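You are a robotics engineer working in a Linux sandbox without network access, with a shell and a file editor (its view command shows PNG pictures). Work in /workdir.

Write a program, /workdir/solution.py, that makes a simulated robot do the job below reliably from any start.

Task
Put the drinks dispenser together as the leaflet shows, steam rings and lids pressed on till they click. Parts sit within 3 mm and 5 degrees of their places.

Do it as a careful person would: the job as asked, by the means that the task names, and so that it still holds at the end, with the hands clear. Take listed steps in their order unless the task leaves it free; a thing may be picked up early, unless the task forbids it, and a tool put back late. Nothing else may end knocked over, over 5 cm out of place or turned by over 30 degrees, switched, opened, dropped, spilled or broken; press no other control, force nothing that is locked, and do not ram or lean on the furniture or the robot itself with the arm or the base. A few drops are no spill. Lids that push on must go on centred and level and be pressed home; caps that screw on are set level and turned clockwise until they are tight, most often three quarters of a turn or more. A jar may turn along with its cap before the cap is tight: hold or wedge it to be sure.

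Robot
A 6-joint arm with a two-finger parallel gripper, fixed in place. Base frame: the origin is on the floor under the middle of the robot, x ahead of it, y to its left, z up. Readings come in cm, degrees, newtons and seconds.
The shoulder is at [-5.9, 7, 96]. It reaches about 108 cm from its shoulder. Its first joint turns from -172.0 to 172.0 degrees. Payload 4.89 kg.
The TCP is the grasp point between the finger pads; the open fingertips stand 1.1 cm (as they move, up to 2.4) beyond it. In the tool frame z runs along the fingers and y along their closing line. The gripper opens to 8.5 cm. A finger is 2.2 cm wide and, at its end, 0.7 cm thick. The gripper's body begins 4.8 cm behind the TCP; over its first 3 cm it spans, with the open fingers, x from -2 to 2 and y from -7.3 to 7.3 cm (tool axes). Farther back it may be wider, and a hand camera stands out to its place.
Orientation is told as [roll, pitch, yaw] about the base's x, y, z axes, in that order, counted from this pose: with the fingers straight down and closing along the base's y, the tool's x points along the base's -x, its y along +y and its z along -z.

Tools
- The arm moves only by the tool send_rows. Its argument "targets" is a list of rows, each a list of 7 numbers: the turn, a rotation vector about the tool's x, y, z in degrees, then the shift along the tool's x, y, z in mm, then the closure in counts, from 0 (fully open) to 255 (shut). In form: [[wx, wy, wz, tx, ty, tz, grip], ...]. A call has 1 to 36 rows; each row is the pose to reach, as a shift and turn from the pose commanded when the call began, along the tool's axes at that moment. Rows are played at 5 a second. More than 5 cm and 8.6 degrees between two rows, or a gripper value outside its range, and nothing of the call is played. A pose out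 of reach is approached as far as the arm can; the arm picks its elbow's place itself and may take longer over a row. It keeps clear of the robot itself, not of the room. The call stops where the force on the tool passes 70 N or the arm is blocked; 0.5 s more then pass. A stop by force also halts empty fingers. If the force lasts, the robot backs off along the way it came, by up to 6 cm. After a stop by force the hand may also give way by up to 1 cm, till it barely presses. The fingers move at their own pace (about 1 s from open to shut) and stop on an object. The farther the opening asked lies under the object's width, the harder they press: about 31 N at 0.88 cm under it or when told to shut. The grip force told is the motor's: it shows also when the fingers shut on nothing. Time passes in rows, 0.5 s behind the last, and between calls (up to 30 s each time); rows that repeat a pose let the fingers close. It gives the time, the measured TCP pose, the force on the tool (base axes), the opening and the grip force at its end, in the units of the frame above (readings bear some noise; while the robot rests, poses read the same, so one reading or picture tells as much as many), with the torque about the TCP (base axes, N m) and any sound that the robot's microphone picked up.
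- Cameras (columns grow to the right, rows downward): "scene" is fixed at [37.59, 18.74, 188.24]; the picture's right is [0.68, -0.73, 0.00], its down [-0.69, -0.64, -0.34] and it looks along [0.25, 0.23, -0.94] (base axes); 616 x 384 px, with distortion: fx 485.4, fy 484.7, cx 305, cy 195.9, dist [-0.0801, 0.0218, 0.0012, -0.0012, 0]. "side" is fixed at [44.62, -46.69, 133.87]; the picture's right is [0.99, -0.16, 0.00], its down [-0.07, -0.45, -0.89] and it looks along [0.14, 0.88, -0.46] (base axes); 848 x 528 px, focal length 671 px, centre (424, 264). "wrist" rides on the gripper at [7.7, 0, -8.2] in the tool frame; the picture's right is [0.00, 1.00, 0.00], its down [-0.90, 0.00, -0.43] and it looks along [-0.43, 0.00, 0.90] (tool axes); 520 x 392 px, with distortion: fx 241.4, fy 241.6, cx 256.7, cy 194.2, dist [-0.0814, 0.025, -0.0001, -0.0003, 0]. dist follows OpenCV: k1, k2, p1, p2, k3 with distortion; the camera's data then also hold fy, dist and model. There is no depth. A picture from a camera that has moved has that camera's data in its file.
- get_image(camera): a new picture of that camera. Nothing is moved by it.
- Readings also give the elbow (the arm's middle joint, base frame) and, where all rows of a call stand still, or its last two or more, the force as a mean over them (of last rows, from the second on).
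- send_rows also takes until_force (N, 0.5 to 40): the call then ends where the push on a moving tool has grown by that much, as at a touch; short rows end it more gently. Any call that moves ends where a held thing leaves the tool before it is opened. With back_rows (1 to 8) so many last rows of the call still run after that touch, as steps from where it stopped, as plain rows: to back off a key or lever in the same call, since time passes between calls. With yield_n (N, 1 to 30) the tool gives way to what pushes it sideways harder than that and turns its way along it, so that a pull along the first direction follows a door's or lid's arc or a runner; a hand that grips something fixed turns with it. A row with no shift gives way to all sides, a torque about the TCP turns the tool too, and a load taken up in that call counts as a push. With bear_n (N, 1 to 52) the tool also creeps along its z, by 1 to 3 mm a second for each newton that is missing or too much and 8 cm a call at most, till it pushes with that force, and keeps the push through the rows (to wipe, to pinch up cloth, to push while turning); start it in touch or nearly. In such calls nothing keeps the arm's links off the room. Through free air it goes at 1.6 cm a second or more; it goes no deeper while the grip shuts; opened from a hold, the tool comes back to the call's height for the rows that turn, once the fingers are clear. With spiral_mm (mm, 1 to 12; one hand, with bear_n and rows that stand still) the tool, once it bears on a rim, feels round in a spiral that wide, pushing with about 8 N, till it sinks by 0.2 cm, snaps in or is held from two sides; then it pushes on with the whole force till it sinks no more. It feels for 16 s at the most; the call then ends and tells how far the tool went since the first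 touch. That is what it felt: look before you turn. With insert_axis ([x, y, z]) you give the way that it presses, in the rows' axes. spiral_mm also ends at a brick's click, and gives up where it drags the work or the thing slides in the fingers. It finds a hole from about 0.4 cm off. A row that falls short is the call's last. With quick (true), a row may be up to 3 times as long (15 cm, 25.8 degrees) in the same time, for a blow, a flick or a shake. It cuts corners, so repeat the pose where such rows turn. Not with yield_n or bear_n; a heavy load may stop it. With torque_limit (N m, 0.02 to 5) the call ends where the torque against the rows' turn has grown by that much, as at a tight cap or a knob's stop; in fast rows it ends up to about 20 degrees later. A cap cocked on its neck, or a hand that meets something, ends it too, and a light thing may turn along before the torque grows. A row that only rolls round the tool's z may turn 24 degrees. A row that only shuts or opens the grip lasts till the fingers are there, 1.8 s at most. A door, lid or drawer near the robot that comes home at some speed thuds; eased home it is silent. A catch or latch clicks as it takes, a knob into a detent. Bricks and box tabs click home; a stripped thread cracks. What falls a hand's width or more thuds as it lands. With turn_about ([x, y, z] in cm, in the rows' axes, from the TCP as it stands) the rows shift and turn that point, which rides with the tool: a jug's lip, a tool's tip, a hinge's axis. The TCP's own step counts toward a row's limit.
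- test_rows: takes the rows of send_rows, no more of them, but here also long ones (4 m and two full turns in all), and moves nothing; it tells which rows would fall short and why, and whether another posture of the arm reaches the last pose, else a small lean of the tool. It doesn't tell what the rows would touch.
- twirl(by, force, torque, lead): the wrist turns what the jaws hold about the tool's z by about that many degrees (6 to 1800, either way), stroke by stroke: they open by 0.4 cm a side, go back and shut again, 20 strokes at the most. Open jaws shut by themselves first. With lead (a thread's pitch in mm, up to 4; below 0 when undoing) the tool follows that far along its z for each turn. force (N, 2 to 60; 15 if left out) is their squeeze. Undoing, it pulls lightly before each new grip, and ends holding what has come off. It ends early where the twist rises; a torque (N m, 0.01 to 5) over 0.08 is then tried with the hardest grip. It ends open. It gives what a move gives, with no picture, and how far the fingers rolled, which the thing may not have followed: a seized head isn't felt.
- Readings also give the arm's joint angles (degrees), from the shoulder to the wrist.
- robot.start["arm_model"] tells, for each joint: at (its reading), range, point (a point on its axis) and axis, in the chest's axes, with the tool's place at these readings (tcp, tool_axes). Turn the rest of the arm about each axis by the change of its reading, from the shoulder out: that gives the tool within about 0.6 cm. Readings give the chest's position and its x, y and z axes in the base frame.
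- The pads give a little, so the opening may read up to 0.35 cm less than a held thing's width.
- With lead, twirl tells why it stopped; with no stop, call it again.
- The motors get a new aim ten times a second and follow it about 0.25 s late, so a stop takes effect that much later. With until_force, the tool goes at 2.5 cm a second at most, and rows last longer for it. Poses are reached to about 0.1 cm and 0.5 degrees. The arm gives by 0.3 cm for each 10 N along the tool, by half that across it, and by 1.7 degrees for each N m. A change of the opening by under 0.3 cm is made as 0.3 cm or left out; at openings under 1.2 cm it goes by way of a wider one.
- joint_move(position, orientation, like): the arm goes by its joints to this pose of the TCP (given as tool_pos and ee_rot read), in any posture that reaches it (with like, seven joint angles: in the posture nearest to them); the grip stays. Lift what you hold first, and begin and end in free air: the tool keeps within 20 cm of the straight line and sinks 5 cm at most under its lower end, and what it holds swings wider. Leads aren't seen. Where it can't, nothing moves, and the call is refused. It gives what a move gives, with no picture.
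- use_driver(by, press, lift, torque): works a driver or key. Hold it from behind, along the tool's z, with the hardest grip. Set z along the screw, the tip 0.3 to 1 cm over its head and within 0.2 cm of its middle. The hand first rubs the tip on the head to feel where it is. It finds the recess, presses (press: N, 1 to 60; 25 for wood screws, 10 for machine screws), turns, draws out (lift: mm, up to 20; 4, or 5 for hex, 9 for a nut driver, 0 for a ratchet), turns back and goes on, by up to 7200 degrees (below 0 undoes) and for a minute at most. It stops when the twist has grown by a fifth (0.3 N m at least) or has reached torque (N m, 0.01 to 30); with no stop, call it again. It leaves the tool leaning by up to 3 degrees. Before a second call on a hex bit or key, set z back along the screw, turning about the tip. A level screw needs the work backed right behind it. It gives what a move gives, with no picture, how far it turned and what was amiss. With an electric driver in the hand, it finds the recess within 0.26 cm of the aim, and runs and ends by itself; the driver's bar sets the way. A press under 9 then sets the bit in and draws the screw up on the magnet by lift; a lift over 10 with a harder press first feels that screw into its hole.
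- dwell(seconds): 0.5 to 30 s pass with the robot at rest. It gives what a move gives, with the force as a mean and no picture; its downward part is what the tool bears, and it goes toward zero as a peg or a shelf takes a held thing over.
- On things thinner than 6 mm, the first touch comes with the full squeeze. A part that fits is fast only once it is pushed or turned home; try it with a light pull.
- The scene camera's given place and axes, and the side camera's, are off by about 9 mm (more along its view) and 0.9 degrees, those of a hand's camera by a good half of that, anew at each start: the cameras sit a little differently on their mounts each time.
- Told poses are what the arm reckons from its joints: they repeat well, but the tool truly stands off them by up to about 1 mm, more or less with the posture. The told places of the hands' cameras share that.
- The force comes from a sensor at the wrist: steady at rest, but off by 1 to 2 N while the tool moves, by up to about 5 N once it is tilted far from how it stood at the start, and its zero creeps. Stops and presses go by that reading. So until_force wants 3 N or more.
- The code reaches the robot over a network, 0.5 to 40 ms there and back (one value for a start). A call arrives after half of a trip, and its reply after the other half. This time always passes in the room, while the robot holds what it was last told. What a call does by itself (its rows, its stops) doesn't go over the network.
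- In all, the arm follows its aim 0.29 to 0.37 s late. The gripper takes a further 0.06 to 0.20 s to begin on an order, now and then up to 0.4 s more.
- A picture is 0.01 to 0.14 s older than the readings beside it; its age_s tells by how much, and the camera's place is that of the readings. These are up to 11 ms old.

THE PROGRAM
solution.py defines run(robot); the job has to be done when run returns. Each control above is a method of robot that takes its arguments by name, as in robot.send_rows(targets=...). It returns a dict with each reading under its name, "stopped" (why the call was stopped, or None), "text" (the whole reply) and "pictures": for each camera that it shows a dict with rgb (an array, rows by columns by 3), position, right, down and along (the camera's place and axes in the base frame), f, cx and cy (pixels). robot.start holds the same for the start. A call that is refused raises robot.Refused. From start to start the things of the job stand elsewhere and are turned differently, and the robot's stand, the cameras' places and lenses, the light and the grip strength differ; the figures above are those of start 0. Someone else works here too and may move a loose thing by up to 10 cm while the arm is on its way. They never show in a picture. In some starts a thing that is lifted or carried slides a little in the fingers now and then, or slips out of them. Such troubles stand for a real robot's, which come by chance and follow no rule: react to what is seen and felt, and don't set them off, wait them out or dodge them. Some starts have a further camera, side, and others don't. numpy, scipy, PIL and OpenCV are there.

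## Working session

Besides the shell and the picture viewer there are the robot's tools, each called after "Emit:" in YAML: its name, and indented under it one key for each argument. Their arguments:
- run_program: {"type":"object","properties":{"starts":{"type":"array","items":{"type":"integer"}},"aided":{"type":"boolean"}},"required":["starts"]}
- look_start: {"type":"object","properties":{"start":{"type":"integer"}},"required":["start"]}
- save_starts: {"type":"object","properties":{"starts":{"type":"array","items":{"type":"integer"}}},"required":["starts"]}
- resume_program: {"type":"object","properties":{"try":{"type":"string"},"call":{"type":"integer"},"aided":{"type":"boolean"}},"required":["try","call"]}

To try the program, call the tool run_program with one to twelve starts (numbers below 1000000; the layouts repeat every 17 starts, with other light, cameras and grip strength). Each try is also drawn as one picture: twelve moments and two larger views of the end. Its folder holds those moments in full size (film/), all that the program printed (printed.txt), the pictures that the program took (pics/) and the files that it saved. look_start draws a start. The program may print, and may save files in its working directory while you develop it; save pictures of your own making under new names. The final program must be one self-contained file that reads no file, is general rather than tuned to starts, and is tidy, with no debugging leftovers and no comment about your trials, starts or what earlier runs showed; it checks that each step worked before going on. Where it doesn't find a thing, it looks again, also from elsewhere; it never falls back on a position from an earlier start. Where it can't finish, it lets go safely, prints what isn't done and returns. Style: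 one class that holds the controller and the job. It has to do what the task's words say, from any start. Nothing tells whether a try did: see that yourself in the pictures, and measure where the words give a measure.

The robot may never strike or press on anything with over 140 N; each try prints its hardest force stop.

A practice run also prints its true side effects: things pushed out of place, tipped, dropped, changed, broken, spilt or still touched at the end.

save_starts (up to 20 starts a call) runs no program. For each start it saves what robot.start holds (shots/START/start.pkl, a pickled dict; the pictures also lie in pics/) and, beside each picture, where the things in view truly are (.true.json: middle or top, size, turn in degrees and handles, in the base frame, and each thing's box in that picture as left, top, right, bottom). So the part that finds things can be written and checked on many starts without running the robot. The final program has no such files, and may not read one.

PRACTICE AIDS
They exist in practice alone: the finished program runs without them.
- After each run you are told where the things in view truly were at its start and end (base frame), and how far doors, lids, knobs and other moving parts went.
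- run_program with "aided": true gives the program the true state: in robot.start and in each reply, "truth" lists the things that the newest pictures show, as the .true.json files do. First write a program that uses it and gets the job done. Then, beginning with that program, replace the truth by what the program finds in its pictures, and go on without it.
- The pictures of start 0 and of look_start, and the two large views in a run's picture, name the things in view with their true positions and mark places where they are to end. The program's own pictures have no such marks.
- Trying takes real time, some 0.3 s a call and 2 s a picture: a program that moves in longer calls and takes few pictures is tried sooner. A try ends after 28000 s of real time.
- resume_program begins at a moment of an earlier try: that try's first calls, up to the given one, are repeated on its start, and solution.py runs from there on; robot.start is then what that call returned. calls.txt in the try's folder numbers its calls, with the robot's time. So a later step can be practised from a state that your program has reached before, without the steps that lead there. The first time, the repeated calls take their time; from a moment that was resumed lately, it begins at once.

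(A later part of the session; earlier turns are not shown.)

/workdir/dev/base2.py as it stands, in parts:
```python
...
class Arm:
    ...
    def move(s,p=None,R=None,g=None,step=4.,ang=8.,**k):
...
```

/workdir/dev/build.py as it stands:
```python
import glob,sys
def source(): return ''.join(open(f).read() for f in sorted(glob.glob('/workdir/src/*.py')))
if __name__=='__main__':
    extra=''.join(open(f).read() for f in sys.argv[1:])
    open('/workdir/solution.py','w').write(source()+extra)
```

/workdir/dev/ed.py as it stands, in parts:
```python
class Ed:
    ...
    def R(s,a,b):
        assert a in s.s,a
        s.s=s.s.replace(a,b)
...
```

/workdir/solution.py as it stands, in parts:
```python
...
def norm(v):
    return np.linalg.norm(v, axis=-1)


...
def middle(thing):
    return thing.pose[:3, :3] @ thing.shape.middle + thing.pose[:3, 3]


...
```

View /tmp/a.png

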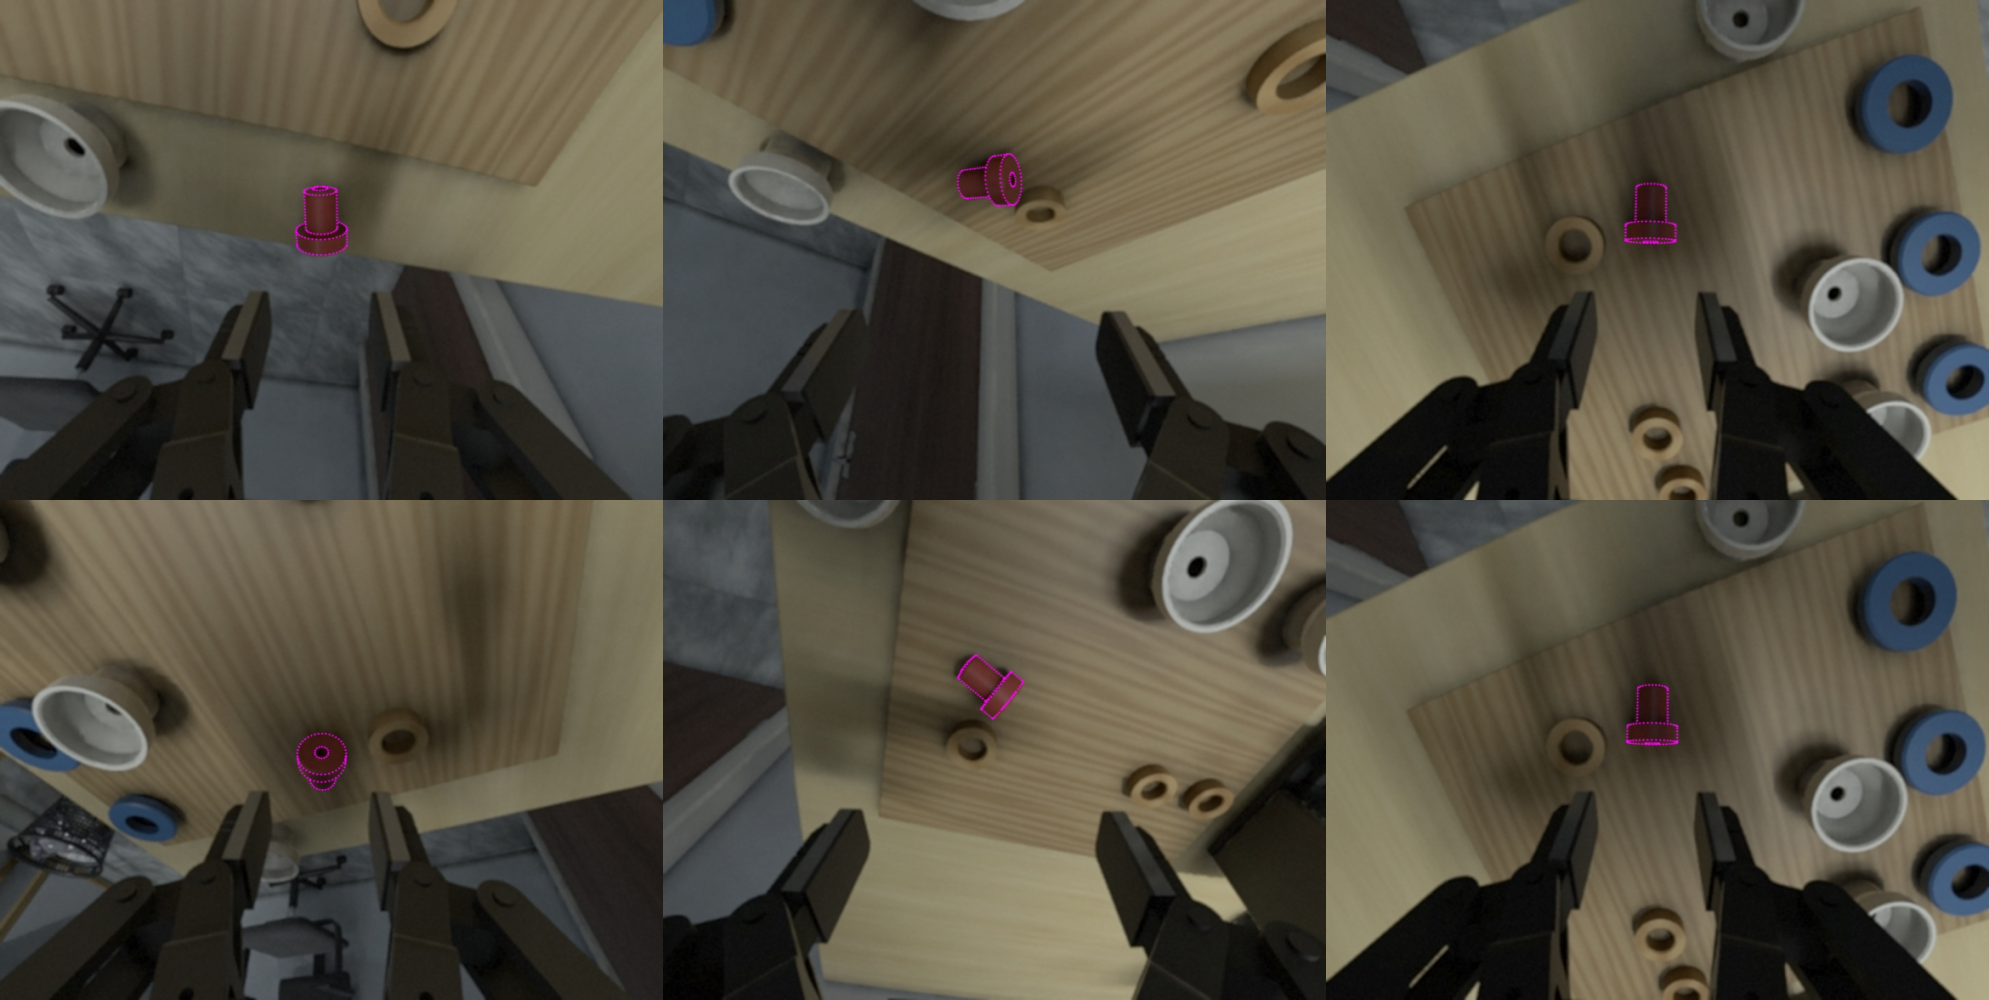

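```bash
cd /workdir; sed -n 1,330p src/c_vision.py
```

```text
# ---------------------------------------------------------------- pictures

COLOURS = ("table", "board", "grey", "white", "paper", "dark", "blue", "red", "orange", "brown", "green")
FLAVOURS = ("orange", "brown", "green")
WOOD = np.array([1, 0.84, 0.47])


def hues(light):
    hue, saturation, value = cv2.split(cv2.cvtColor(light.astype(np.float32), cv2.COLOR_RGB2HSV))
    return (hue + 40) % 360 - 40, saturation, value, saturation * value


def white_balance(views):
    """Gains that bring the table's wood to a fixed colour."""
    light = np.concatenate([view.light[view.clear][::7] for view in views])[None]
    hue, saturation, value, _ = hues(light)
    wood = (hue > 34) & (hue < 75) & (saturation > 0.35) & (value > 0.08)
    unclipped = light[wood & (value < 0.95)]
    return WOOD / np.median(unclipped / unclipped[:, :1], 0) / np.median(value[wood])


def excess_blur(views):
    """How much wider than one pixel the strongest edges are."""
    ratios = []
    for view in views:
        grey = view.light.mean(2)
        fine, coarse = (norm(np.dstack(np.gradient(image))) for image in (grey, cv2.GaussianBlur(grey, (0, 0), 1.5)))
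        strong = view.clear & (coarse > np.quantile(coarse[view.clear], 0.99))
        ratios.append((fine[strong] / coarse[strong]).mean())
    return np.sqrt(np.clip(1.5 ** 2 / max(np.median(ratios) ** 2 - 1, 0.1) - 1, 0.02, 2))


def sharpen(view, blur):
    blurred = view.light
    for _ in range(5):
        view.light = view.light + cv2.GaussianBlur(blurred - cv2.GaussianBlur(view.light, (0, 0), blur), (0, 0), 0.6 * blur)


def classify(view, gains):
    """Marks each pixel with one bit for each colour that it may have."""
    hue, saturation, value, chroma = hues(cv2.GaussianBlur(view.light, (0, 0), 0.5) * gains)

    def tinted(low, high, least):
        return (hue > low) & (hue <= high) & (saturation > least)

    grey, vivid = saturation < 0.36, (chroma > 0.44) | ((saturation > 0.955) & (chroma > 0.08))
    masks = (tinted(37, 65, 0.3), tinted(24, 37, 0.3) & ~vivid | tinted(28, 37, 0.3), grey, grey & (value > 0.1),
             (saturation < 0.25) & (value > 0.3), value < 0.3, tinted(200, 245, 0.42), tinted(-15, 7, 0.7) & (chroma > 0.03),
             tinted(7, 26, 0.4) & vivid, tinted(4, 21, 0.2) & ~vivid, tinted(85, 175, 0.25))
    view.colours = sum(mask.astype(np.uint16) << bit for bit, mask in enumerate(masks))


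def has_colour(view, pixels, *names):
    return pick(view.colours, pixels) & sum(1 << COLOURS.index(name) for name in names) > 0


def project(view, points):
    """Pixels of points in the base frame; those outside the lens's field go far off the picture."""
    local = (points - view.pose[:3, 3]) @ view.pose[:3, :3]
    depth = np.maximum(local[..., 2], 1e-3)
    x, y = local[..., 0] / depth, local[..., 1] / depth
    square = x * x + y * y
    k1, k2, p1, p2 = view.distortion[:4]
    gain = 1 + square * (k1 + square * k2)
    bent = np.stack([x * gain + 2 * p1 * x * y + p2 * (square + 2 * x * x),
                     y * gain + 2 * p2 * x * y + p1 * (square + 2 * y * y)], -1)
    return np.where((square < 2.6)[..., None], bent * view.focal + view.centre, -1000)


def make_view(picture, opening, correction):
    """A wrist picture with its lens, its corrected pose and the mask of what the hand leaves clear."""
    axes = Rotation.from_matrix(np.transpose([picture[k] for k in ("right", "down", "along")])).as_matrix()
    rgb = np.asarray(picture["rgb"], np.float32)
    view = SimpleNamespace(light=cv2.GaussianBlur((rgb / 255) ** 2.2, (0, 0), 0.5),
                           focal=np.array([picture["f"], picture.get("fy", picture["f"])]),
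                           centre=np.array([picture["cx"], picture["cy"]]), distortion=picture.get("dist", [0] * 4),
                           told=frame(axes, picture["position"]), pose=CAMERA_MOUNT @ correction)
    clear = np.zeros(rgb.shape[:2], np.uint8)
    clear[4:-4, 4:-4] = 1
    balls = hand_balls(opening)
    depths = (balls[:, :3] - view.pose[:3, 3]) @ view.pose[:3, 2]
    for pixel, size in zip(project(view, balls[:, :3]), view.focal[0] * (balls[:, 3] + 0.15) / np.maximum(depths, 1)):
        cv2.circle(clear, tuple(pixel.astype(int).tolist()), int(size), 0, -1)
    view.clear, view.pose = clear > 0, view.told @ correction
    return view


def pick(image, pixels):
    column, row = np.moveaxis(np.clip(np.rint(pixels), 0, np.array(image.shape[1::-1]) - 1).astype(int), -1, 0)
    return image[row, column]


def hidden(view, points, things, slack=0.1):
    """Which points are covered by the things."""
    eye = view.pose[:3, 3]
    rays = points - eye
    rays = rays * (1 - slack / norm(rays))[:, None]
    covered = np.zeros(len(points), bool)
    for thing in things:
        axes = thing.pose[:3, :3]
        covered |= blocks(thing.shape, (eye - thing.pose[:3, 3]) @ axes, rays @ axes)
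    return covered


def outline(shape, eye):
    """The shape's edges and the limbs of its round faces as seen from the eye, in its own frame."""
    found = [shape.edges]
    for (r0, z0), (r1, z1) in zip(shape.profile, shape.profile[1:]):
        if z1 > z0:
            cosine = (r0 + (r1 - r0) / (z1 - z0) * (eye[2] - z0)) / max(norm(eye[:2]), 1e-6)
            for side in SIDES if abs(cosine) < 1 else ():
                out = bearing(np.degrees(np.arctan2(eye[1], eye[0]) + side * np.arccos(cosine)))
                found.append(along_line(r0 * out + z0 * Z, r1 * out + z1 * Z, 0.7 * shape.step))
    return np.concatenate(found)


def match_edges(view, thing, others, reach):
    """Looks for the thing's visible edges within reach (pixels) of where its pose puts them.

    Gives the edges' points, their normals in the picture, the offsets to the steps found and their strengths.
    """
    edges = outline(thing.shape, moved(inverse(thing.pose), view.pose[None, :3, 3])[0])
    points, ways = moved(thing.pose, edges[:, 0]), edges[:, 1] @ thing.pose[:3, :3].T
    pixels = project(view, points)
    seen = pick(view.clear, pixels) & (abs((ways * unit(points - view.pose[:3, 3])).sum(1)) < 0.97)
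    seen[seen] = ~hidden(view, points[seen], [thing] + others)
    points, ways, pixels = points[seen], ways[seen], pixels[seen]
    if not len(points):
        return points, pixels, np.zeros(0), np.zeros(0)
    tangents = unit(project(view, points + 0.02 * ways) - pixels)
    normals = tangents[:, ::-1] * (1, -1)
    offsets = np.arange(-reach - 1, reach + 1.1, 0.5)
    strips = (pixels[:, None] + normals[:, None] * offsets[:, None]).astype(np.float32)
    light = sum(cv2.remap(view.light, strips + np.float32(s * tangents[:, None]), None, cv2.INTER_CUBIC)
                for s in (-1, 0, 1)) / 3
    steps = norm(light[:, 2:] - light[:, :-2])
    before, here, after = steps[:, :-2], steps[:, 1:-1], steps[:, 2:]
    contrast = here / (norm(light[:, 2:-2]) + 0.01) ** 0.7 * (here >= before) * (here > after)
    offsets = offsets[2:-2]
    best = np.arange(len(points)), (np.sqrt(contrast) * np.exp(-(offsets / reach) ** 2)).argmax(1)
    fine = 0.25 * (before[best] - after[best]) / np.minimum(before[best] - 2 * here[best] + after[best], -1e-9)
    return points, normals, (offsets[best[1]] + fine) * (contrast[best] > 0), np.clip(contrast[best] / 0.12 - 0.2, 0, 1)


def edge_equations(view, thing, others, reach, pivot):
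    """Linear equations for a small move of the thing (about the pivot, base axes) and of the camera (its own axes).

    Each row is six terms for the thing, six for the camera, the offset in pixels and the edge's weight.
    """
    points, normals, offsets, weights = match_edges(view, thing, others, reach)
    local = (points - view.pose[:3, 3]) @ view.pose[:3, :3]
    slope = view.focal[0] / local[:, 2:] * np.column_stack([normals, -(normals * local[:, :2]).sum(1) / local[:, 2]])
    pull = slope @ view.pose[:3, :3].T
    return np.column_stack([pull, np.cross(points - pivot, pull), -slope, -np.cross(local, slope), offsets, weights])


def solve(terms, offsets, weights, reach, stiffness, drift):
    """The robust least-squares step, with a spring that pulls back the drift so far."""
    step = np.zeros(terms.shape[1])
    for _ in range(5):
        trust = 0.3 * weights / (1 + ((terms @ step - offsets) / (0.3 * reach)) ** 2) / reach
        step = np.linalg.solve(terms.T @ (terms * trust[:, None]) + stiffness, terms.T @ (trust * offsets) - stiffness @ drift)
    return step


def middle(thing):
    return thing.pose[:3, :3] @ thing.shape.middle + thing.pose[:3, 3]


def put(thing, pose):
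    return SimpleNamespace(**{**vars(thing), "pose": pose})


def without(things, *left_out):
    return [thing for thing in things if not any(thing is other for other in left_out)]


def such(things, shape, colour):
    return [thing for thing in things if thing.shape is shape and thing.colour == colour]


def nudged(thing, step, pivot):
    return put(thing, shift(pivot) @ twist(step) @ shift(-pivot) @ thing.pose)


def springs(spread, axes=np.eye(3)):
    """The stiffness for these spreads (cm, then degrees) along and about the axes."""
    both = np.kron(np.eye(2), axes)
    return both @ np.diag(np.concatenate([spread[:3], np.radians(spread[3:])]) ** -2.0) @ both.T


def in_front(view, thing, others):
    """Those of the others that may cover the thing in this view."""
    rays = np.array([middle(t) for t in [thing] + others]) - view.pose[:3, 3]
    sizes = np.degrees(np.arcsin(np.minimum(np.array([t.shape.radius + 0.5 for t in [thing] + others]) / norm(rays), 1)))
    return [t for t, near in zip(others, angle_between(rays[1:], rays[0]) < sizes[0] + sizes[1:]) if near]


def fit_together(things, views, others, stiffness, reaches):
    """The things, moved as one until their edges lie on those in the pictures."""
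    covers, drift = [in_front(view, things[0], others) for view in views], np.zeros(6)
    for reach in reaches:
        pivot = middle(things[0])
        rows = np.concatenate([np.zeros((0, 14))] + [edge_equations(view, thing, cover + without(things, thing), reach, pivot)
                                                     for view, cover in zip(views, covers) for thing in things])
        step = solve(rows[:, :6], rows[:, 12], rows[:, 13], reach, stiffness, drift)
        things, drift = [nudged(thing, step, pivot) for thing in things], drift + step
    return things


def fit(thing, views, others, stiffness, reaches=(5, 3, 2, 1.5, 1.5)):
    return fit_together([thing], views, others, stiffness, reaches)[0]


def calibrate(body, views, correction):
    """Fits the body and the camera's place on the hand together. Gives both, and corrects the views."""
    stiffness = np.diag(np.concatenate([np.diag(springs((5, 5, 5, 0.02, 0.02, 20))), np.diag(springs((1, 1, 1, 1, 1, 1)))]))
    for reach in (14, 14, 10, 10, 7, 7, 5, 4, 3, 2, 1.5, 1.5):
        rows = np.concatenate([edge_equations(view, body, [], reach, middle(body)) for view in views])
        drift = np.concatenate([np.zeros(6), untwist(correction)])
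        step = solve(rows[:, :12], rows[:, 12], rows[:, 13], reach, stiffness, drift)
        body, correction = nudged(body, step[:6], middle(body)), correction @ twist(step[6:])
        for view in views:
            view.pose = view.told @ correction
    return body, correction


def sightings(view, points, colour, things):
    """Which points are in sight and show the colour, and which are in sight."""
    pixels = project(view, points)
    seen = pick(view.clear, pixels)
    seen[seen] = ~hidden(view, points[seen], things)
    return seen & has_colour(view, pixels, *colour.split()), seen


def judge(thing, views, others, reach=1.5, by_colour=True):
    """Notes how well the pictures bear the thing out: its match (0 to 1) and the weight of its evidence."""
    good = edges = coloured = spots = 0
    skin = moved(thing.pose, thing.shape.skin)
    for view in views:
        cover = in_front(view, thing, others)
        _, _, offsets, weights = match_edges(view, thing, cover, reach)
        good, edges = good + (weights * np.exp(-(offsets / (0.6 * reach)) ** 2)).sum(), edges + len(weights)
        yes, seen = sightings(view, skin, thing.colour, [thing] + cover)
        coloured, spots = coloured + yes.sum(), spots + seen.sum()
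    thing.match = good / (edges + 10) * (min(1, 0.35 + coloured / (spots + 3)) if by_colour else 1)
    thing.evidence = (thing.match - 0.25) * edges ** 0.5
    return thing


def right_way_round(thing, views, others):
    """The thing, or a canister turned end for end if its spout shows better at the other end."""
    if thing.shape is not CANISTER:
        return thing
    turned = put(thing, thing.pose @ turn(Z, 180))
    here, there = (judge(SimpleNamespace(shape=SPOUT, colour=t.colour, pose=t.pose), views, others + [t])
                   for t in (thing, turned))
    return turned if there.evidence > here.evidence + 0.2 else thing


def strongest(things):
    return max(things, key=lambda thing: thing.evidence)


def better(expected, other, margin=0.08):
    """The thing as expected, unless the other matches clearly better."""
    return other if other.match > expected.match + margin else expected


# ---------------------------------------------------------------- finding things

SURE, CONFIRMED, LIKELY, FAINT = 0.52, 0.42, 0.3, 0.22
AMPLE = 4


def inset(table, points):
    """How far points lie inside the table's edge."""
    return -(points[..., :2] @ table.sides[:, :2].T + table.sides[:, 2]).max(-1)


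def support(table, points):
    """The height of the table or board under each point."""
    level = np.full(points.shape[:-1], table.level)
    for board in table.boards:
        level += (abs(moved(inverse(board.pose), points)[..., :2]) < BOARD.bounds[1, :2]).all(-1)
    return level


def testimony(view, points, colour, things, table):
    """The weights for and against the colour at each point. Grey says little in front of what is grey itself."""
    yes, seen = sightings(view, points, colour, things)
    against, weights = seen & ~yes, yes.astype(float)
    if table and colour in ("grey", "white"):
        eye = view.pose[:3, 3]
        ground = eye + (points[yes] - eye) * ((eye[2] - table.level) / np.maximum(eye[2] - points[yes, 2:], 1))
        weights[yes] = np.where((inset(table, ground) < 0.5) | hidden(view, ground, things), 0.1, 1)
    return weights, against


def votes(views, points, colour, things, table=None):
    """For each point, the share of the views with a sight of it that show the colour there."""
    flat = points.reshape(-1, 3)
    yes, no = sum((np.array(testimony(view, flat, colour, things, table)) for view in views), np.zeros((2, len(flat))))
    return (yes / (yes + no + 0.5)).reshape(points.shape[:-1])


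def sheet_of(low, high, height, step):
    """A level lattice with two index axes."""
    points = lattice((*low, height), (*high, height), step)
    return points.reshape(len(np.unique(points[:, 0])), -1, 3)


def find_body(views, low, high):
    """The body, found by the row of coloured patches on its dark top."""
    grid = np.stack([sheet_of(low[:2], high[:2], z, 1.2) for z in np.arange(low[2], high[2], 1.5)])
    green = ndimage.gaussian_filter(votes(views, grid, "green", []), 0.7)
    peaks = (green == ndimage.maximum_filter(green, 3)) & (green > 0.1)
    patches = np.array([(x, SEAT_Y, TOP_Z) for x in LANES])
    dark = np.concatenate([lattice((-11.7, y, z), (11.7, y, z), 3.9) for y, z in
                           ((7.2, TOP_Z), (0.5, TOP_Z), (-3, SHELF_Z), (-7, SHELF_Z))])
    found = []
    for place in grid[peaks][np.argsort(-green[peaks])[:12]]:
        poses = np.concatenate([shift(place) @ turn(Z, np.arange(0, 360, 3)) @ shift(-patch) for patch in patches])
        merit = (votes(views, moved(poses, patches), " ".join(FLAVOURS), []).mean(1)
                 * votes(views, moved(poses, dark), "dark", []).mean(1) ** 3)
        found.append((merit.max(), poses[merit.argmax()]))
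    bodies = []
    for _, pose in sorted(found, key=lambda f: -f[0])[:3]:
```

```bash
cd /workdir; cat dev/w29.py; cat dev/lib.py; cat dev/trace.py
```

```text
from lib import *
def job(run,i):
    R=state(run,i); j=Assembler.__new__(Assembler); j.room=R; steps=leaflet_steps(R.flavours)
    j.seated=[t for t in R.fixed if t.seated]
    for t in j.seated: t.step=steps[t.step]
    return j
def views(run,c,n,i):
    calls=open(f'/workdir/runs/{run}/calls.txt').read().split('\n')
    k=sum('get_image' in x for x in calls[:c]); return pics(run,k-n,n,i)
if __name__=='__main__':
    run='039_start1009'
    for c,n in ((69,2),(165,7),(273,7),(252,7)):
        j=job(run,0); V=views(run,c,n,0); t=time.time(); a=j.room.body.pose
        r=j.search_body(V); print(c,r,pp(inverse(a)@j.room.body.pose),pp(j.room.body.pose),round(j.refit_body(V).match,2),round(time.time()-t,1))
    # finished dispensers, believed off by various amounts
    for run in ('037_start238','037_start243','037_start247','037_start249'):
        for off in (shift(0,0,0),shift(7.8,0,0),shift(-7.8,0.3,0)@turn(Z,3),shift(5,-7,0)@turn(Z,20)):
            j=job(run,19); V=views(run,10**6,4,19); a=j.room.body.pose; j.place_body(a@off); t=time.time(); m=j.refit_body(V).match
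            r=j.search_body(V); print(run,round(m,2),r,pp(inverse(a)@j.room.body.pose)[[0,1,5]],round(j.refit_body(V).match,2),round(time.time()-t,1))
import build,pickle,glob,json,time,sys
open('/tmp/_sol.py','w').write(build.source())
exec(compile(build.source(),'/tmp/_sol.py','exec'))
from sheet import sheet
np.set_printoptions(precision=2,suppress=True,linewidth=170)
def data(n): return pickle.load(open(glob.glob(f'/workdir/runs/01[01]_start{n}/data.pkl')[0],'rb'))
def truth(n): return json.load(open(f'/workdir/shots/{n}/pics/000_scene.true.json'))['things']
def thing(shape,pose,colour=None): return SimpleNamespace(shape=shape,pose=pose,colour=colour)
def draw(view,things,others=[],size=None,gamma=.75,margin=12,scale=1):
    pts=[]
    for t in things:
        e=outline(t.shape,moved(inverse(t.pose),view.pose[None,:3,3])[0]); P=moved(t.pose,e[:,0]); u=project(view,P)
        k=pick(view.clear,u)&~hidden(view,P,things+others); pts.append(u[k])
    u=np.concatenate(pts+[np.zeros((0,2))]); im=view.rgb[:,:,::-1].astype(np.uint8).copy()
    if size and len(u):
        lo,hi=u.min(0),u.max(0); ce=(lo+hi)/2; s=size/((hi-lo).max()+margin); A=np.array([[s,0,size/2-s*ce[0]],[0,s,size/2-s*ce[1]]]); wh=(size,size)
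    elif size: return np.zeros((size,size,3),np.uint8)
    else: A=np.array([[scale,0,0],[0,scale,0.]]); wh=(int(520*scale),int(392*scale))
    im=cv2.warpAffine(im,A,wh,flags=cv2.INTER_CUBIC); im=(255*(im/255.)**gamma).astype(np.uint8)
    for p in u@A[:,:2].T+A[:,2]: cv2.circle(im,tuple((p*16).astype(int).tolist()),13,(255,0,255),-1,cv2.LINE_AA,4)
    return im
def pp(T): return np.r_[T[:3,3],Rotation.from_matrix(T[:3,:3]).as_euler('xyz',degrees=True)].round(2)
PAL=dict(table=(150,220,220),board=(60,120,150),grey=(90,90,90),white=(255,255,255),blue=(255,80,0),brown=(140,0,140),red=(0,0,255),orange=(0,150,255),green=(0,200,0))
def classimg(v):
    im=np.full(v.rgb.shape,(200,200,0),np.uint8)
    for k,c in PAL.items(): im[v.colours&(1<<list(COLOURS).index(k))>0]=c
    im[~v.clear]=0; return im
SH={s.name:s for s in (BODY,PAN,GRID,NOZZLE,FUNNEL,RING,CANISTER,STIRRER,LID,LEAFLET,BOARD,HOLDER)}
def kept(run):
    out=[]; f=open(glob.glob('/workdir/runs/'+run+'/views.pkl')[0],'rb')
    while True:
        try: d=pickle.load(f)
        except EOFError: return out
        d=SimpleNamespace(**d); d.things=[thing(SH[a],p,c) for a,c,p in d.things]; d.room=[thing(SH[a],p,c) for a,c,p in d.room]; out.append(d)
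def vw(d):
    V=[make_view(p,w,d.correction) for p,w in d.views]
    for v in V: classify(v,d.gains); sharpen(v,d.blur)
    return V
def oth(d,t): return [o for o in d.room if o.shape is not BOARD and (o.shape is not t.shape or norm(middle(o)-middle(t))>2)]
_mv=make_view
def make_view(p,w,c):
    v=_mv(p,w,c); v.rgb=np.asarray(p['rgb'],np.float32); return v
def state(run,i):
    d=pickle.load(open(glob.glob(f'/workdir/runs/{run}/state{i}.pkl')[0],'rb')); g=lambda x: SimpleNamespace(**{**x,'shape':SH[x['shape']]})
    R=SimpleNamespace(fixed=[g(x) for x in d['fixed']],loose=[g(x) for x in d['loose']],table=d['table'],shoulder=d['shoulder']); R.body=R.fixed[0]; R.table.boards=[t for t in R.fixed if t.shape is BOARD]; R.flavours=d['flavours']
    return R
def topmap(R,extra=[],out='/tmp/a.png',sc=6):
    im=np.full((int(170*sc),int(150*sc),3),255,np.uint8); f=lambda p: np.int32(np.stack([(p[...,0]+20)*sc,(125-p[...,1])*sc],-1))
    g=lattice((-20,-45,0),(130,125,0),1); k=inset(R.table,g)>0
    for p in f(g[k]): cv2.circle(im,tuple(p.tolist()),4,(200,235,245),-1)
    for r in (40,60,80,100): cv2.circle(im,tuple(f(R.shoulder).tolist()),r*sc,(180,180,180),1)
    for t,c in [(t,(0,0,0)) for t in R.fixed]+[(t,(255,0,0)) for t in R.loose]+[(t,(0,0,255)) for t in extra]:
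        for p in f(moved(t.pose,t.shape.edges[:,0])): cv2.circle(im,tuple(p.tolist()),1,c,-1)
    cv2.imwrite(out,im)
def pics(run,first,count,i=0):
    d=glob.glob(f'/workdir/runs/{run}')[0]; s=pickle.load(open(d+f'/state{i}.pkl','rb')); out=[]
    for f in sorted(glob.glob(d+'/pics/*wrist.png'),key=lambda p:int(p.split('/')[-1].split('_')[0]))[1+first:1+first+count]:
        p=json.load(open(f[:-3]+'json')); p['rgb']=cv2.imread(f)[:,:,::-1]; v=make_view(p,8.5,s['correction']); classify(v,s['gains']); sharpen(v,s['blur']); out.append(v)
    return out


# ---- development tracing
import resource, json, os, pickle, time, traceback
np.set_printoptions(precision=2, suppress=True, linewidth=200)
CFG = json.load(open('/workdir/dev/cfg.json'))
_S = SimpleNamespace(calls=0, pics=0, job=None, truth=[], n=0, t0=time.time(), notes=[])
_SH = {s.name: s for s in (BODY, PAN, GRID, NOZZLE, FUNNEL, RING, CANISTER, STIRRER, LID, LEAFLET, BOARD, HOLDER)}
def log(*a):
    with open('log.txt', 'a') as f: print(f"{_S.job.reply['t']:6.1f} c{_S.calls}", *a, file=f)
def pp(T): return np.r_[T[:3, 3], Rotation.from_matrix(T[:3, :3]).as_euler('xyz', degrees=True)].round(2)
def nm(t): return t.shape.name.split()[-1]
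def err(t):
    c = [np.array(x['centre']) - middle(t) for x in _S.truth if nm(t) in x['name']]
    c = min(c, key=norm, default=None)
    return '' if c is None or norm(c) > 2.5 else f'true{c}'
def show(tag, views, things):
    os.makedirs('dbg', exist_ok=True)
    for view in views[:2]:
        _S.n += 1; im = cv2.resize(np.uint8(255 * (view.source[0]['rgb'][:, :, ::-1] / 255) ** .75), None, fx=2, fy=2, interpolation=cv2.INTER_CUBIC)
        for t, c in zip(things, [(255, 0, 255), (0, 255, 255), (0, 255, 0)]):
            e = outline(t.shape, moved(inverse(t.pose), view.pose[None, :3, 3])[0]); P = moved(t.pose, e[:, 0]); u = project(view, P)
            k = pick(view.clear, u) & ~hidden(view, P, [t] + [o for o in _S.job.covers() if o.shape is not t.shape or norm(middle(o) - middle(t)) > 2])
            for p in 2 * u[k] + .5: cv2.circle(im, tuple((p * 16).astype(int).tolist()), 14, c, -1, cv2.LINE_AA, 4)
        cv2.imwrite(f'dbg/{_S.n:03}_{tag}.jpg', im)
    return f'#{_S.n}'
def keep(tag, views, things, **more):
    if CFG.get('keep') and len(views) == 1:
        with open('views.pkl', 'ab') as f: pickle.dump(dict(tag=tag, n=_S.n, views=[v.source for v in views], correction=_S.job.correction, gains=_S.job.gains, blur=_S.job.blur, things=[(t.shape.name, t.colour, t.pose) for t in things], room=[(t.shape.name, t.colour, t.pose) for t in _S.job.things], truth=_S.truth, **more), f)
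class Spy:
    def __init__(s, robot): s.r, s.start, s.Refused = robot, robot.start, robot.Refused
    def get_image(s, **k):
        _S.calls += 1; r = s.r.get_image(**k); _S.truth = r.get('truth', []); _S.truth = _S.truth.get('things', []) if isinstance(_S.truth, dict) else _S.truth; return r
    def send_rows(s, **k):
        _S.calls += 1
        if getattr(_S, 'drop', None) is not None and _S.job.held and len(k['targets']) > 6:
            n = min(_S.drop, len(k['targets']) - 3); _S.drop = None; rows = [list(x) for x in k['targets'][:n + 3]]
            for x in rows[n:]: x[6] = max(x[6] - 70, 0)
            r = s.r.send_rows(targets=rows); log('DROP', nm(_S.job.held), n, r['tool_pos'], 'thud' in r['text']); r['text'] += ' left the tool'; r['stopped'] = 'x'; _S.notes.append('D'); return r
        try: r = s.r.send_rows(**k)
        except s.Refused as e: log('REFUSED', e); raise
        extra = [l for l in r['text'].split('\n') if l.split(':')[0] not in ('t', 'tool_pos', 'ee_rot', 'ft_force', 'moment', 'gripper_width', 'gripper_force', 'joint angles', 'elbow', 'chest position', 'chest axes', 'truth', "joints allow a turn about the tool's z of") and l.strip()]
        if extra and (r['stopped'] or any(w in ' '.join(extra) for w in ('heard', 'reach')) or 'bear_n' in k): log('   >', {a: b for a, b in k.items() if a in ('until_force', 'bear_n')}, ' | '.join(extra).replace('the force on the tool changed by as much as was asked', 'touch').split('; the commanded')[0][:330], np.array(r['ft_force']))
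        return r
def wrap(name):
    def deco(f):
        old = getattr(Assembler, name); setattr(Assembler, name, lambda self, *a, **k: f(self, partial(old, self), *a, **k))
    return deco
_make_view = make_view
def make_view(p, w, c):
    v = _make_view(p, w, c); v.source = (p, w); return v
@wrap('refit')
def _(j, old, t, views):
    r = old(t, views)
    if not getattr(_S, 'quiet', 0):
        log(' refit', nm(t), f'v{len(views)} m{r.match:.2f} e{r.evidence:.1f} g{judge(put(r, r.pose), views, j.covers(t), by_colour=False).match:.2f}', 'flat' if r.flat else f'tilt{tilt(r):.0f}', middle(r) - middle(t), err(r), show('refit_' + nm(t), views, [r]) if (len(views) == 1 or r.match < .5) and not getattr(_S, 'all', 0) else ''); keep('refit', views, [r])
    return r
@wrap('locate')
def _(j, old, t, *a):
    _S.part = t; r = old(t, *a); log(' located', nm(t), f'm{t.match:.2f}', middle(t), f'tilt{tilt(t):.0f}', err(t)); return r
@wrap('refit_body')
def _(j, old, views):
    a = j.room.body.pose; r = old(views); log(' body', len(views), pp(inverse(a) @ r.pose)[[0, 1, 2, 5]], f'm{r.match:.2f} e{r.evidence:.1f}'); return r
@wrap('sight_hold')
def _(j, old):
    t = j.held; a = t.in_hand; v = old(); m = put(t, t.in_hand); m0 = put(t, a)
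    log(' hold', nm(t), f'm{judge(put(t, t.pose), v, [], by_colour=False).match:.2f} w{j.width}', middle(m) - middle(m0), np.degrees(untwist(t.in_hand @ inverse(a))[3:]), err(t), err(put(t, j.pose @ a)).replace('true', 'was'), err(j.room.body).replace('true', 'body'), show('hold_' + nm(t), v, [t, j.room.body])); keep('hold', v, [t, j.room.body], tool=j.pose, before=a); return v
@wrap('steady')
def _(j, old):
    a = untwist(inverse(j.aim) @ j.pose); old(); b = untwist(inverse(j.aim) @ j.pose)
    if CFG.get('verbose') or norm(b[:3]) > .08: log(f' steady {norm(a[:3]):.2f}/{np.degrees(norm(a[3:])):.2f} -> {norm(b[:3]):.2f}/{np.degrees(norm(b[3:])):.2f}')
@wrap('can_follow')
def _(j, old, way):
    r = old(way)
    if not r: P = np.concatenate([line(*way, step=1.0), backing(way[-1])]); log(' cannot follow', awkwardness(j.room, P).max(), [(nm(t), round(float(c), 2)) for t in without(j.things, j.held) if (c := clearance(j.room, P, j.width, [t]).min()) < 0])
    return r
@wrap('feel')
def _(j, old, *p, **k):
    r = old(*p, **k)
    if k.get('step') == .1 and not j.held: g = next(t for t in j.room.loose if t.shape is GRID); log(' PROUD', round((inverse(j.pose) @ j.room.body.pose @ g.step.home @ shift(0, -2.8, 0.92))[2, 3] - fingertip(7), 2), f'lean{angle_between(j.pose[:3, 2], -Z):.0f}')
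    if r > .15: log(f' feel short {r:.2f}', p[-1][:3, 3] - j.pose[:3, 3])
    return r
@wrap('lead_in')
def _(j, old, step, way):
    r = old(step, way); log(' lead_in', r, 'tool-way', (j.pose[:3, 3] - way[-1][:3, 3]) @ j.room.body.pose[:3, :3]); return r
@wrap('seat_offset')
def _(j, old, *a):
    r = old(*a); log(' seat', pp(r)[[0, 1, 5]]); return r
@wrap('grasp')
def _(j, old, t, m):
    T = t.pose @ m.grip; log('grasp', nm(t), t.colour, f"final={getattr(m, 'final', 0)} cost{getattr(m, 'cost', 0):.1f} w{m.width} lean{angle_between(T[:3, 2], -Z):.0f} phi{angle_between(m.grip[:3, 2], -Z):.0f} st{stretch(posture(T, j.room.shoulder)):.0f}"); old(t, m); log(' width', j.width)
@wrap('is_home')
def _(j, old, t, step):
    r = old(t, step); o = inverse(j.room.body.pose @ step.home) @ t.pose
    if norm(o[:3, 3]) < 3 and not np.allclose(o, getattr(_S, 'o', 0)): log(' home?', r, pp(o))
    _S.o = o; return r
def pack(j, steps):
    T = j.things; f = lambda t: dict(shape=t.shape.name, colour=t.colour, pose=t.pose, flat=getattr(t, 'flat', False), match=getattr(t, 'match', 0), step=next((i for i, s in enumerate(steps) if s is getattr(t, 'step', None)), None), seated=any(t is s for s in j.seated), fast=any(t is s for s in j.seated))
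    return dict(fixed=[f(t) for t in j.room.fixed], loose=[f(t) for t in j.room.loose], table=j.room.table, correction=j.correction, gains=j.gains, blur=j.blur, flavours=j.flavours, opening=j.opening, calls=_S.calls, shoulder=j.room.shoulder, scene={k: v for k, v in j.robot.start['pictures']['scene'].items() if k != 'rgb'})
_steps = leaflet_steps
def leaflet_steps(f):
    _S.steps = _steps(f); j = _S.job
    for t in j.things:
        if isinstance(getattr(t, 'step', None), int): t.step = _S.steps[t.step]
    return _S.steps
@wrap('take_stock')
def _(j, old):
    if CFG.get('resume'):
        d = pickle.load(open(CFG['resume'], 'rb')); g = lambda x: SimpleNamespace(**{'fast': x['seated'], **x, 'shape': _SH[x['shape']], 'pose': twist(untwist(x['pose']))})
        j.room.fixed, j.room.loose, j.room.table = [g(x) for x in d['fixed']], [g(x) for x in d['loose']], d['table']; j.room.body = j.room.fixed[0]; j.room.table.boards = [t for t in j.room.fixed if t.shape is BOARD]
        j.seated = [t for t in j.room.fixed if t.seated]; j.correction, j.gains, j.flavours, j.opening, _S.calls = d['correction'], d['gains'], d['flavours'], d['opening'], d['calls']; j.blur = d['blur']; return True
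    r = old(); log('stock', r, pp(j.correction), *[f'{nm(t)}:{getattr(t, "match", 0):.2f}' + (f't{tilt(t):.0f}' if tilt(t) > 3 else '') for t in j.things]); return r
@wrap('bring_body_in_reach')
def _(j, old, steps, lift):
    if j.seated: return True
    try: r = old(steps, lift)
    except RuntimeError as e: log('!!', e); _S.notes.append(f'body:{e}'); raise
    log('body in reach', r); return r
@wrap('work_on')
def _(j, old, step):
    i = next(i for i, s in enumerate(_S.steps) if s is step)
    if i >= CFG.get('stop', 20): raise KeyboardInterrupt
    if not os.path.exists(f'state{i}.pkl'): pickle.dump(pack(j, _S.steps), open(f'state{i}.pkl', 'wb'))
    if i in CFG.get('flip', []):
        CFG['flip'].remove(i); t = j.next_part(step); rest = next(r for r in t.shape.rests if r[2, 2] < -0.99); log('FLIP')
        goal = rising(parking_places(j.room, t.shape, without(j.things, t), [rest])[0])
        for _ in range(4):
            m = j.fetch(t, goal); j.park(m.way); j.locate(t)
            if tilt(t) > 140: break
        t.step = step; log('FLIPPED', tilt(t))
    log(f'== step {i} {step.shape.name} real{time.time() - _S.t0:.0f}'); _S.tries = getattr(_S, 'tries', 0) + 1
    try: r = old(step)
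    except RuntimeError as e:
        log('!!', e); _S.notes.append(f'{i}:{e}')
        if len(_S.notes) > CFG.get('errors', 99): raise KeyboardInterrupt
        raise
    return r
@wrap('fetch')
def _(j, old, t, way=None):
    r = old(t, way); _S.rng = getattr(_S, 'rng', None) or np.random.default_rng(int(abs(j.room.body.pose[0, 3]) * 1000))
    if _S.rng.random() < CFG.get('drop', 0) and _S.notes.count('D') < 7: _S.drop = int(_S.rng.integers(0, 8))
    return r
_rwr = right_way_round
def right_way_round(t, views, others):
    if getattr(_S, 'blind', 0): return t
    r = _rwr(t, views, others)
    if r is not t and _S.calls > 50: log(' turned round', t.colour, len(views))
    return r
@wrap('fetch')
def _(j, old, t, way=None):
    if t.shape is CANISTER and way is not None and t.colour in CFG.get('reverse', []) and int(abs(j.room.body.pose[0, 3]) * 1000) % 2 == 0:
        CFG['reverse'] = []; t.pose = t.pose @ turn(Z, 180); t.match = .4; log('REVERSE'); _S.notes.append('REV'); _S.blind = 1
    try: return old(t, way)
    finally: _S.blind = 0
@wrap('search_body')
def _(j, old, views):
    t = time.process_time(); r = old(views); log(' search_body', len(views), f'm{r.match:.2f} cpu{time.process_time() - t:.0f}', err(j.room.body)); return r
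@wrap('press_on')
def _(j, old, t):
    r = old(t); log(' press', r); return r
@wrap('follow_neighbours')
def _(j, old, t, views):
    a = [(o, middle(o), o.match) for o in j.room.loose]; _S.quiet = True; old(t, views); _S.quiet = False
    for o, p, m in a:
        if norm(middle(o) - p) > .5 or (o.match == 0) > (m == 0): log(' neighbour', nm(o), middle(o) - p, f'm{o.match:.2f}', err(o))
@wrap('look_over')
def _(j, old):
    _S.quiet = False; _S.all = True; n = len(j.seated); old(); _S.all = False; log('look_over', n, len(j.seated))
_run = run
def run(robot):
    spy = Spy(robot)
    if CFG.get('resume'):
        d = pickle.load(open(CFG['resume'], 'rb')); spy.start = dict(robot.start); spy.start['arm_model'] = dict(point=[d['shoulder'] - robot.start['chest position']]); spy.start['pictures'] = dict(scene=d['scene'])
    init = Assembler.__init__
    def start(self, r): _S.job = self; init(self, r)
    Assembler.__init__ = start
    try: _run(spy)
    except KeyboardInterrupt: print('ABORT')
    except Exception: print(traceback.format_exc()[-900:])
    print(f"t{_S.job.reply['t']:.0f} real{time.time() - _S.t0:.0f} cpu{time.process_time():.0f} rss{resource.getrusage(0).ru_maxrss // 1024}", '; '.join(n for n in _S.notes if n != 'D').replace('the part ', '')[:400])
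```

```bash
cd /workdir/dev; cat > p1.py <<'EOF'
from ed import Ed
with Ed('src/e_job.py') as e:
    e.R("""        self.held, self.fallen, self.cocked = None, None, None
""", """        self.held, self.fallen, self.cocked, self.missed = None, None, None, np.zeros(3)
""")
    e.R('''        """Closes the fingers on the part, after a last look at it."""''',
        '''        """Closes the fingers on the part, after a last look at it.

        Where that look is in doubt, the part is located anew; if it is found at the same place, the hand goes by touch.
        """''')
    e.R("""            if seen.match < least or norm(middle(seen) - middle(part)) > 0.6:
                self.barred.append(part.pose @ move.grip)
                raise RuntimeError("the part isn't where it was")
""", """            if seen.match < least or norm(middle(seen) - middle(part)) > 0.6:
                if norm(middle(part) - self.missed) > 0.25:
                    self.barred, self.missed = self.barred + [part.pose @ move.grip], middle(part)
                    raise RuntimeError("the part isn't where it was")
                seen = part
""")
EOF
cat ed.py; python p1.py; cd ..; echo '{"stop":6,"errors":7,"keep":1,"verbose":0,"drop":0}' > dev/cfg.json; python dev/build.py dev/trace.py; python -m py_compile solution.py; grep -n "barred" src/*.py
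```

```text
class Ed:
    def __init__(s,p): s.p='/workdir/'+p; s.s=open(s.p).read()
    def __enter__(s): return s
    def __exit__(s,t,*a):
        if t is None: open(s.p,'w').write(s.s)
    def R(s,a,b):
        assert a in s.s,a
        s.s=s.s.replace(a,b)
    def B(s,a,b,new):
        i=s.s.index(a); j=s.s.index(b,i+1); s.s=s.s[:i]+new+s.s[j:]
src/d_planning.py:221:def choose_move(room, part, way=None, barred=()):
src/d_planning.py:224:    Without a way the part is just put aside. Grips near the barred tool poses are shunned.
src/d_planning.py:228:    for pose in barred:
src/e_job.py:38:        self.seated, self.doubted, self.barred = [], [], []
src/e_job.py:378:                    self.barred, self.missed = self.barred + [part.pose @ move.grip], middle(part)
src/e_job.py:386:                self.barred.append(part.pose @ move.grip)
src/e_job.py:397:        self.barred.append(way[0])
src/e_job.py:579:            move = choose_move(self.room, part, way, self.barred)
```

Emit:
run_program:
  starts: [256]
  aided: true

```text
start 256: the program ran to its end; ended at 429 s after 216 calls; force stops 0; side effects: none; picture: runs/041_start256/film.png
truly, at the start (base frame, cm): drinks dispenser body middle [60.2, 57.6, 81.9], turned -43.0 degrees; drip pan middle [85.4, 40.9, 75.7], turned -45.0 degrees; drip grid middle [77.2, 34.1, 75.5], turned -45.0 degrees; red nozzle middle [74.1, 46.5, 76.6], turned -45.0 degrees; mixing funnel middle [66.0, 35.6, 76.7], turned -45.0 degrees; orange canister middle [48.1, 75.7, 78.3], turned -45.0 degrees; powder stirrer middle [28.9, 79.6, 77.8], turned 57.0 degrees; red nozzle middle [94.1, 25.3, 75.2], turned 54.0 degrees; mixing funnel middle [72.4, 29.3, 76.7], turned -45.0 degrees; cocoa canister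 middle [41.7, 82.0, 78.3], turned -45.0 degrees; powder stirrer middle [33.8, 74.1, 77.8], turned -45.0 degrees; red nozzle middle [95.7, 31.5, 75.6], turned 90.0 degrees; mixing funnel middle [84.3, 17.8, 75.7], turned -18.0 degrees; tea canister middle [35.4, 88.4, 78.3], turned -45.0 degrees; powder stirrer middle [42.9, 66.2, 77.8], turned -111.0 degrees; steam ring middle [61.2, 30.8, 75.7], turned -45.0 degrees
truly, at the end (base frame, cm): drinks dispenser body middle [60.2, 57.6, 81.9], turned -43.0 degrees; drip pan middle [55.3, 52.3, 75.9], turned -43.0 degrees; drip grid middle [56.9, 53.9, 76.5], turned 137.0 degrees; red nozzle middle [51.4, 59.6, 85.1], turned -29.0 degrees; mixing funnel middle [51.4, 59.6, 87.4], turned -52.0 degrees; orange canister middle [48.1, 75.7, 78.3], turned -45.0 degrees; powder stirrer middle [28.9, 79.6, 77.8], turned 57.0 degrees; red nozzle middle [62.9, 49.0, 85.1], turned 47.0 degrees; mixing funnel middle [72.4, 29.3, 76.7], turned -45.0 degrees; cocoa canister middle [41.7, 82.0, 78.3], turned -45.0 degrees; powder stirrer middle [33.8, 74.1, 77.8], turned -45.0 degrees; red nozzle middle [57.1, 54.4, 85.1], turned 120.0 degrees; mixing funnel middle [84.3, 17.8, 75.7], turned -18.0 degrees; tea canister middle [35.4, 88.4, 78.3], turned -45.0 degrees; powder stirrer middle [42.9, 66.2, 77.8], turned -111.0 degrees; steam ring middle [61.2, 30.8, 75.7], turned -45.0 degrees
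ABORT
t429 real473 cpu43 rss238
```

```bash
cd /workdir; echo '{"stop":5,"errors":5,"keep":1,"verbose":0,"drop":0,"resume":"/workdir/runs/040_start256/state4.pkl"}' > dev/cfg.json; sed -n 173,178p runs/040_start256/calls.txt | cut -c1-150
```

```text
173 354.0 s get_image
174 357.7 s send_rows
175 357.7 s get_image
176 362.2 s send_rows
177 362.2 s get_image
178 365.9 s send_rows
```

Emit:
resume_program:
  try: "040_start256"
  call: 175
  aided: true

```text
start 256: the program ran to its end; ended at 474 s after 58 calls; force stops 0; side effects: none; picture: runs/042_start256/film.png
truly, at the start (base frame, cm): drinks dispenser body middle [60.2, 57.6, 81.9], turned -43.0 degrees; drip pan middle [85.4, 40.9, 75.7], turned -45.0 degrees; drip grid middle [77.2, 34.1, 75.5], turned -45.0 degrees; red nozzle middle [74.1, 46.5, 76.6], turned -45.0 degrees; mixing funnel middle [66.0, 35.6, 76.7], turned -45.0 degrees; orange canister middle [48.1, 75.7, 78.3], turned -45.0 degrees; powder stirrer middle [28.9, 79.6, 77.8], turned 57.0 degrees; red nozzle middle [94.1, 25.3, 75.2], turned 54.0 degrees; mixing funnel middle [72.4, 29.3, 76.7], turned -45.0 degrees; cocoa canister middle [41.7, 82.0, 78.3], turned -45.0 degrees; powder stirrer middle [33.8, 74.1, 77.8], turned -45.0 degrees; red nozzle middle [95.7, 31.5, 75.6], turned 90.0 degrees; mixing funnel middle [84.3, 17.8, 75.7], turned -18.0 degrees; tea canister middle [35.4, 88.4, 78.3], turned -45.0 degrees; powder stirrer middle [42.9, 66.2, 77.8], turned -111.0 degrees; steam ring middle [61.2, 30.8, 75.7], turned -45.0 degrees
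truly, at the end (base frame, cm): drinks dispenser body middle [60.2, 57.6, 81.9], turned -43.0 degrees; drip pan middle [55.3, 52.3, 75.9], turned -43.0 degrees; drip grid middle [56.9, 53.9, 76.5], turned 137.0 degrees; red nozzle middle [51.4, 59.7, 85.1], turned -30.0 degrees; mixing funnel middle [66.0, 35.7, 76.7], turned -45.0 degrees; orange canister middle [48.1, 75.7, 78.3], turned -45.0 degrees; powder stirrer middle [28.9, 79.6, 77.8], turned 57.0 degrees; red nozzle middle [62.8, 49.0, 85.1], turned 2.0 degrees; mixing funnel middle [72.4, 29.3, 76.7], turned -45.0 degrees; cocoa canister middle [41.7, 82.0, 78.3], turned -45.0 degrees; powder stirrer middle [33.8, 74.1, 77.8], turned -45.0 degrees; red nozzle middle [57.1, 54.2, 85.1], turned 108.0 degrees; mixing funnel middle [84.3, 17.8, 75.7], turned -18.0 degrees; tea canister middle [35.4, 88.4, 78.3], turned -45.0 degrees; powder stirrer middle [42.9, 66.2, 77.8], turned -111.0 degrees; steam ring middle [61.2, 30.8, 75.7], turned -45.0 degrees
ABORT
t474 real469 cpu6 rss187 4:isn't where it was
```

```bash
cd /workdir; echo '{"stop":20,"errors":7,"keep":1,"verbose":0,"drop":0}' > dev/cfg.json; python dev/build.py; python -m py_compile solution.py; awk 'length>130' solution.py; grep -n "open(\|pickle\|truth\|print(\|trial\|json" solution.py; wc -l solution.py; sed -n 1,30p solution.py; python -m pyflakes solution.py 2>&1 | head; cp -r src /tmp/src_043
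```

```text
2046:    print("Not done: " + ", ".join(left) if left else "The dispenser is assembled.")
2046 solution.py
"""Assembles the drinks dispenser in the leaflet's order.

Lengths are in cm, poses are 4 x 4 matrices in the robot's base frame. Every thing has a small solid model.
The models are fitted to the edges in the wrist camera's pictures, and they also serve to choose grips and paths
that touch nothing.
"""
from collections import namedtuple
from contextlib import suppress
from functools import partial
from itertools import islice, permutations, product
from types import SimpleNamespace

import cv2
import numpy as np
from scipy import ndimage
from scipy.spatial import ConvexHull
from scipy.spatial.transform import Rotation

X, Y, Z = np.eye(3)


# ---------------------------------------------------------------- poses

def norm(v):
    return np.linalg.norm(v, axis=-1)


def unit(v):
    return v / np.maximum(norm(v), 1e-9)[..., None]

python3.13: No module named pyflakes
```

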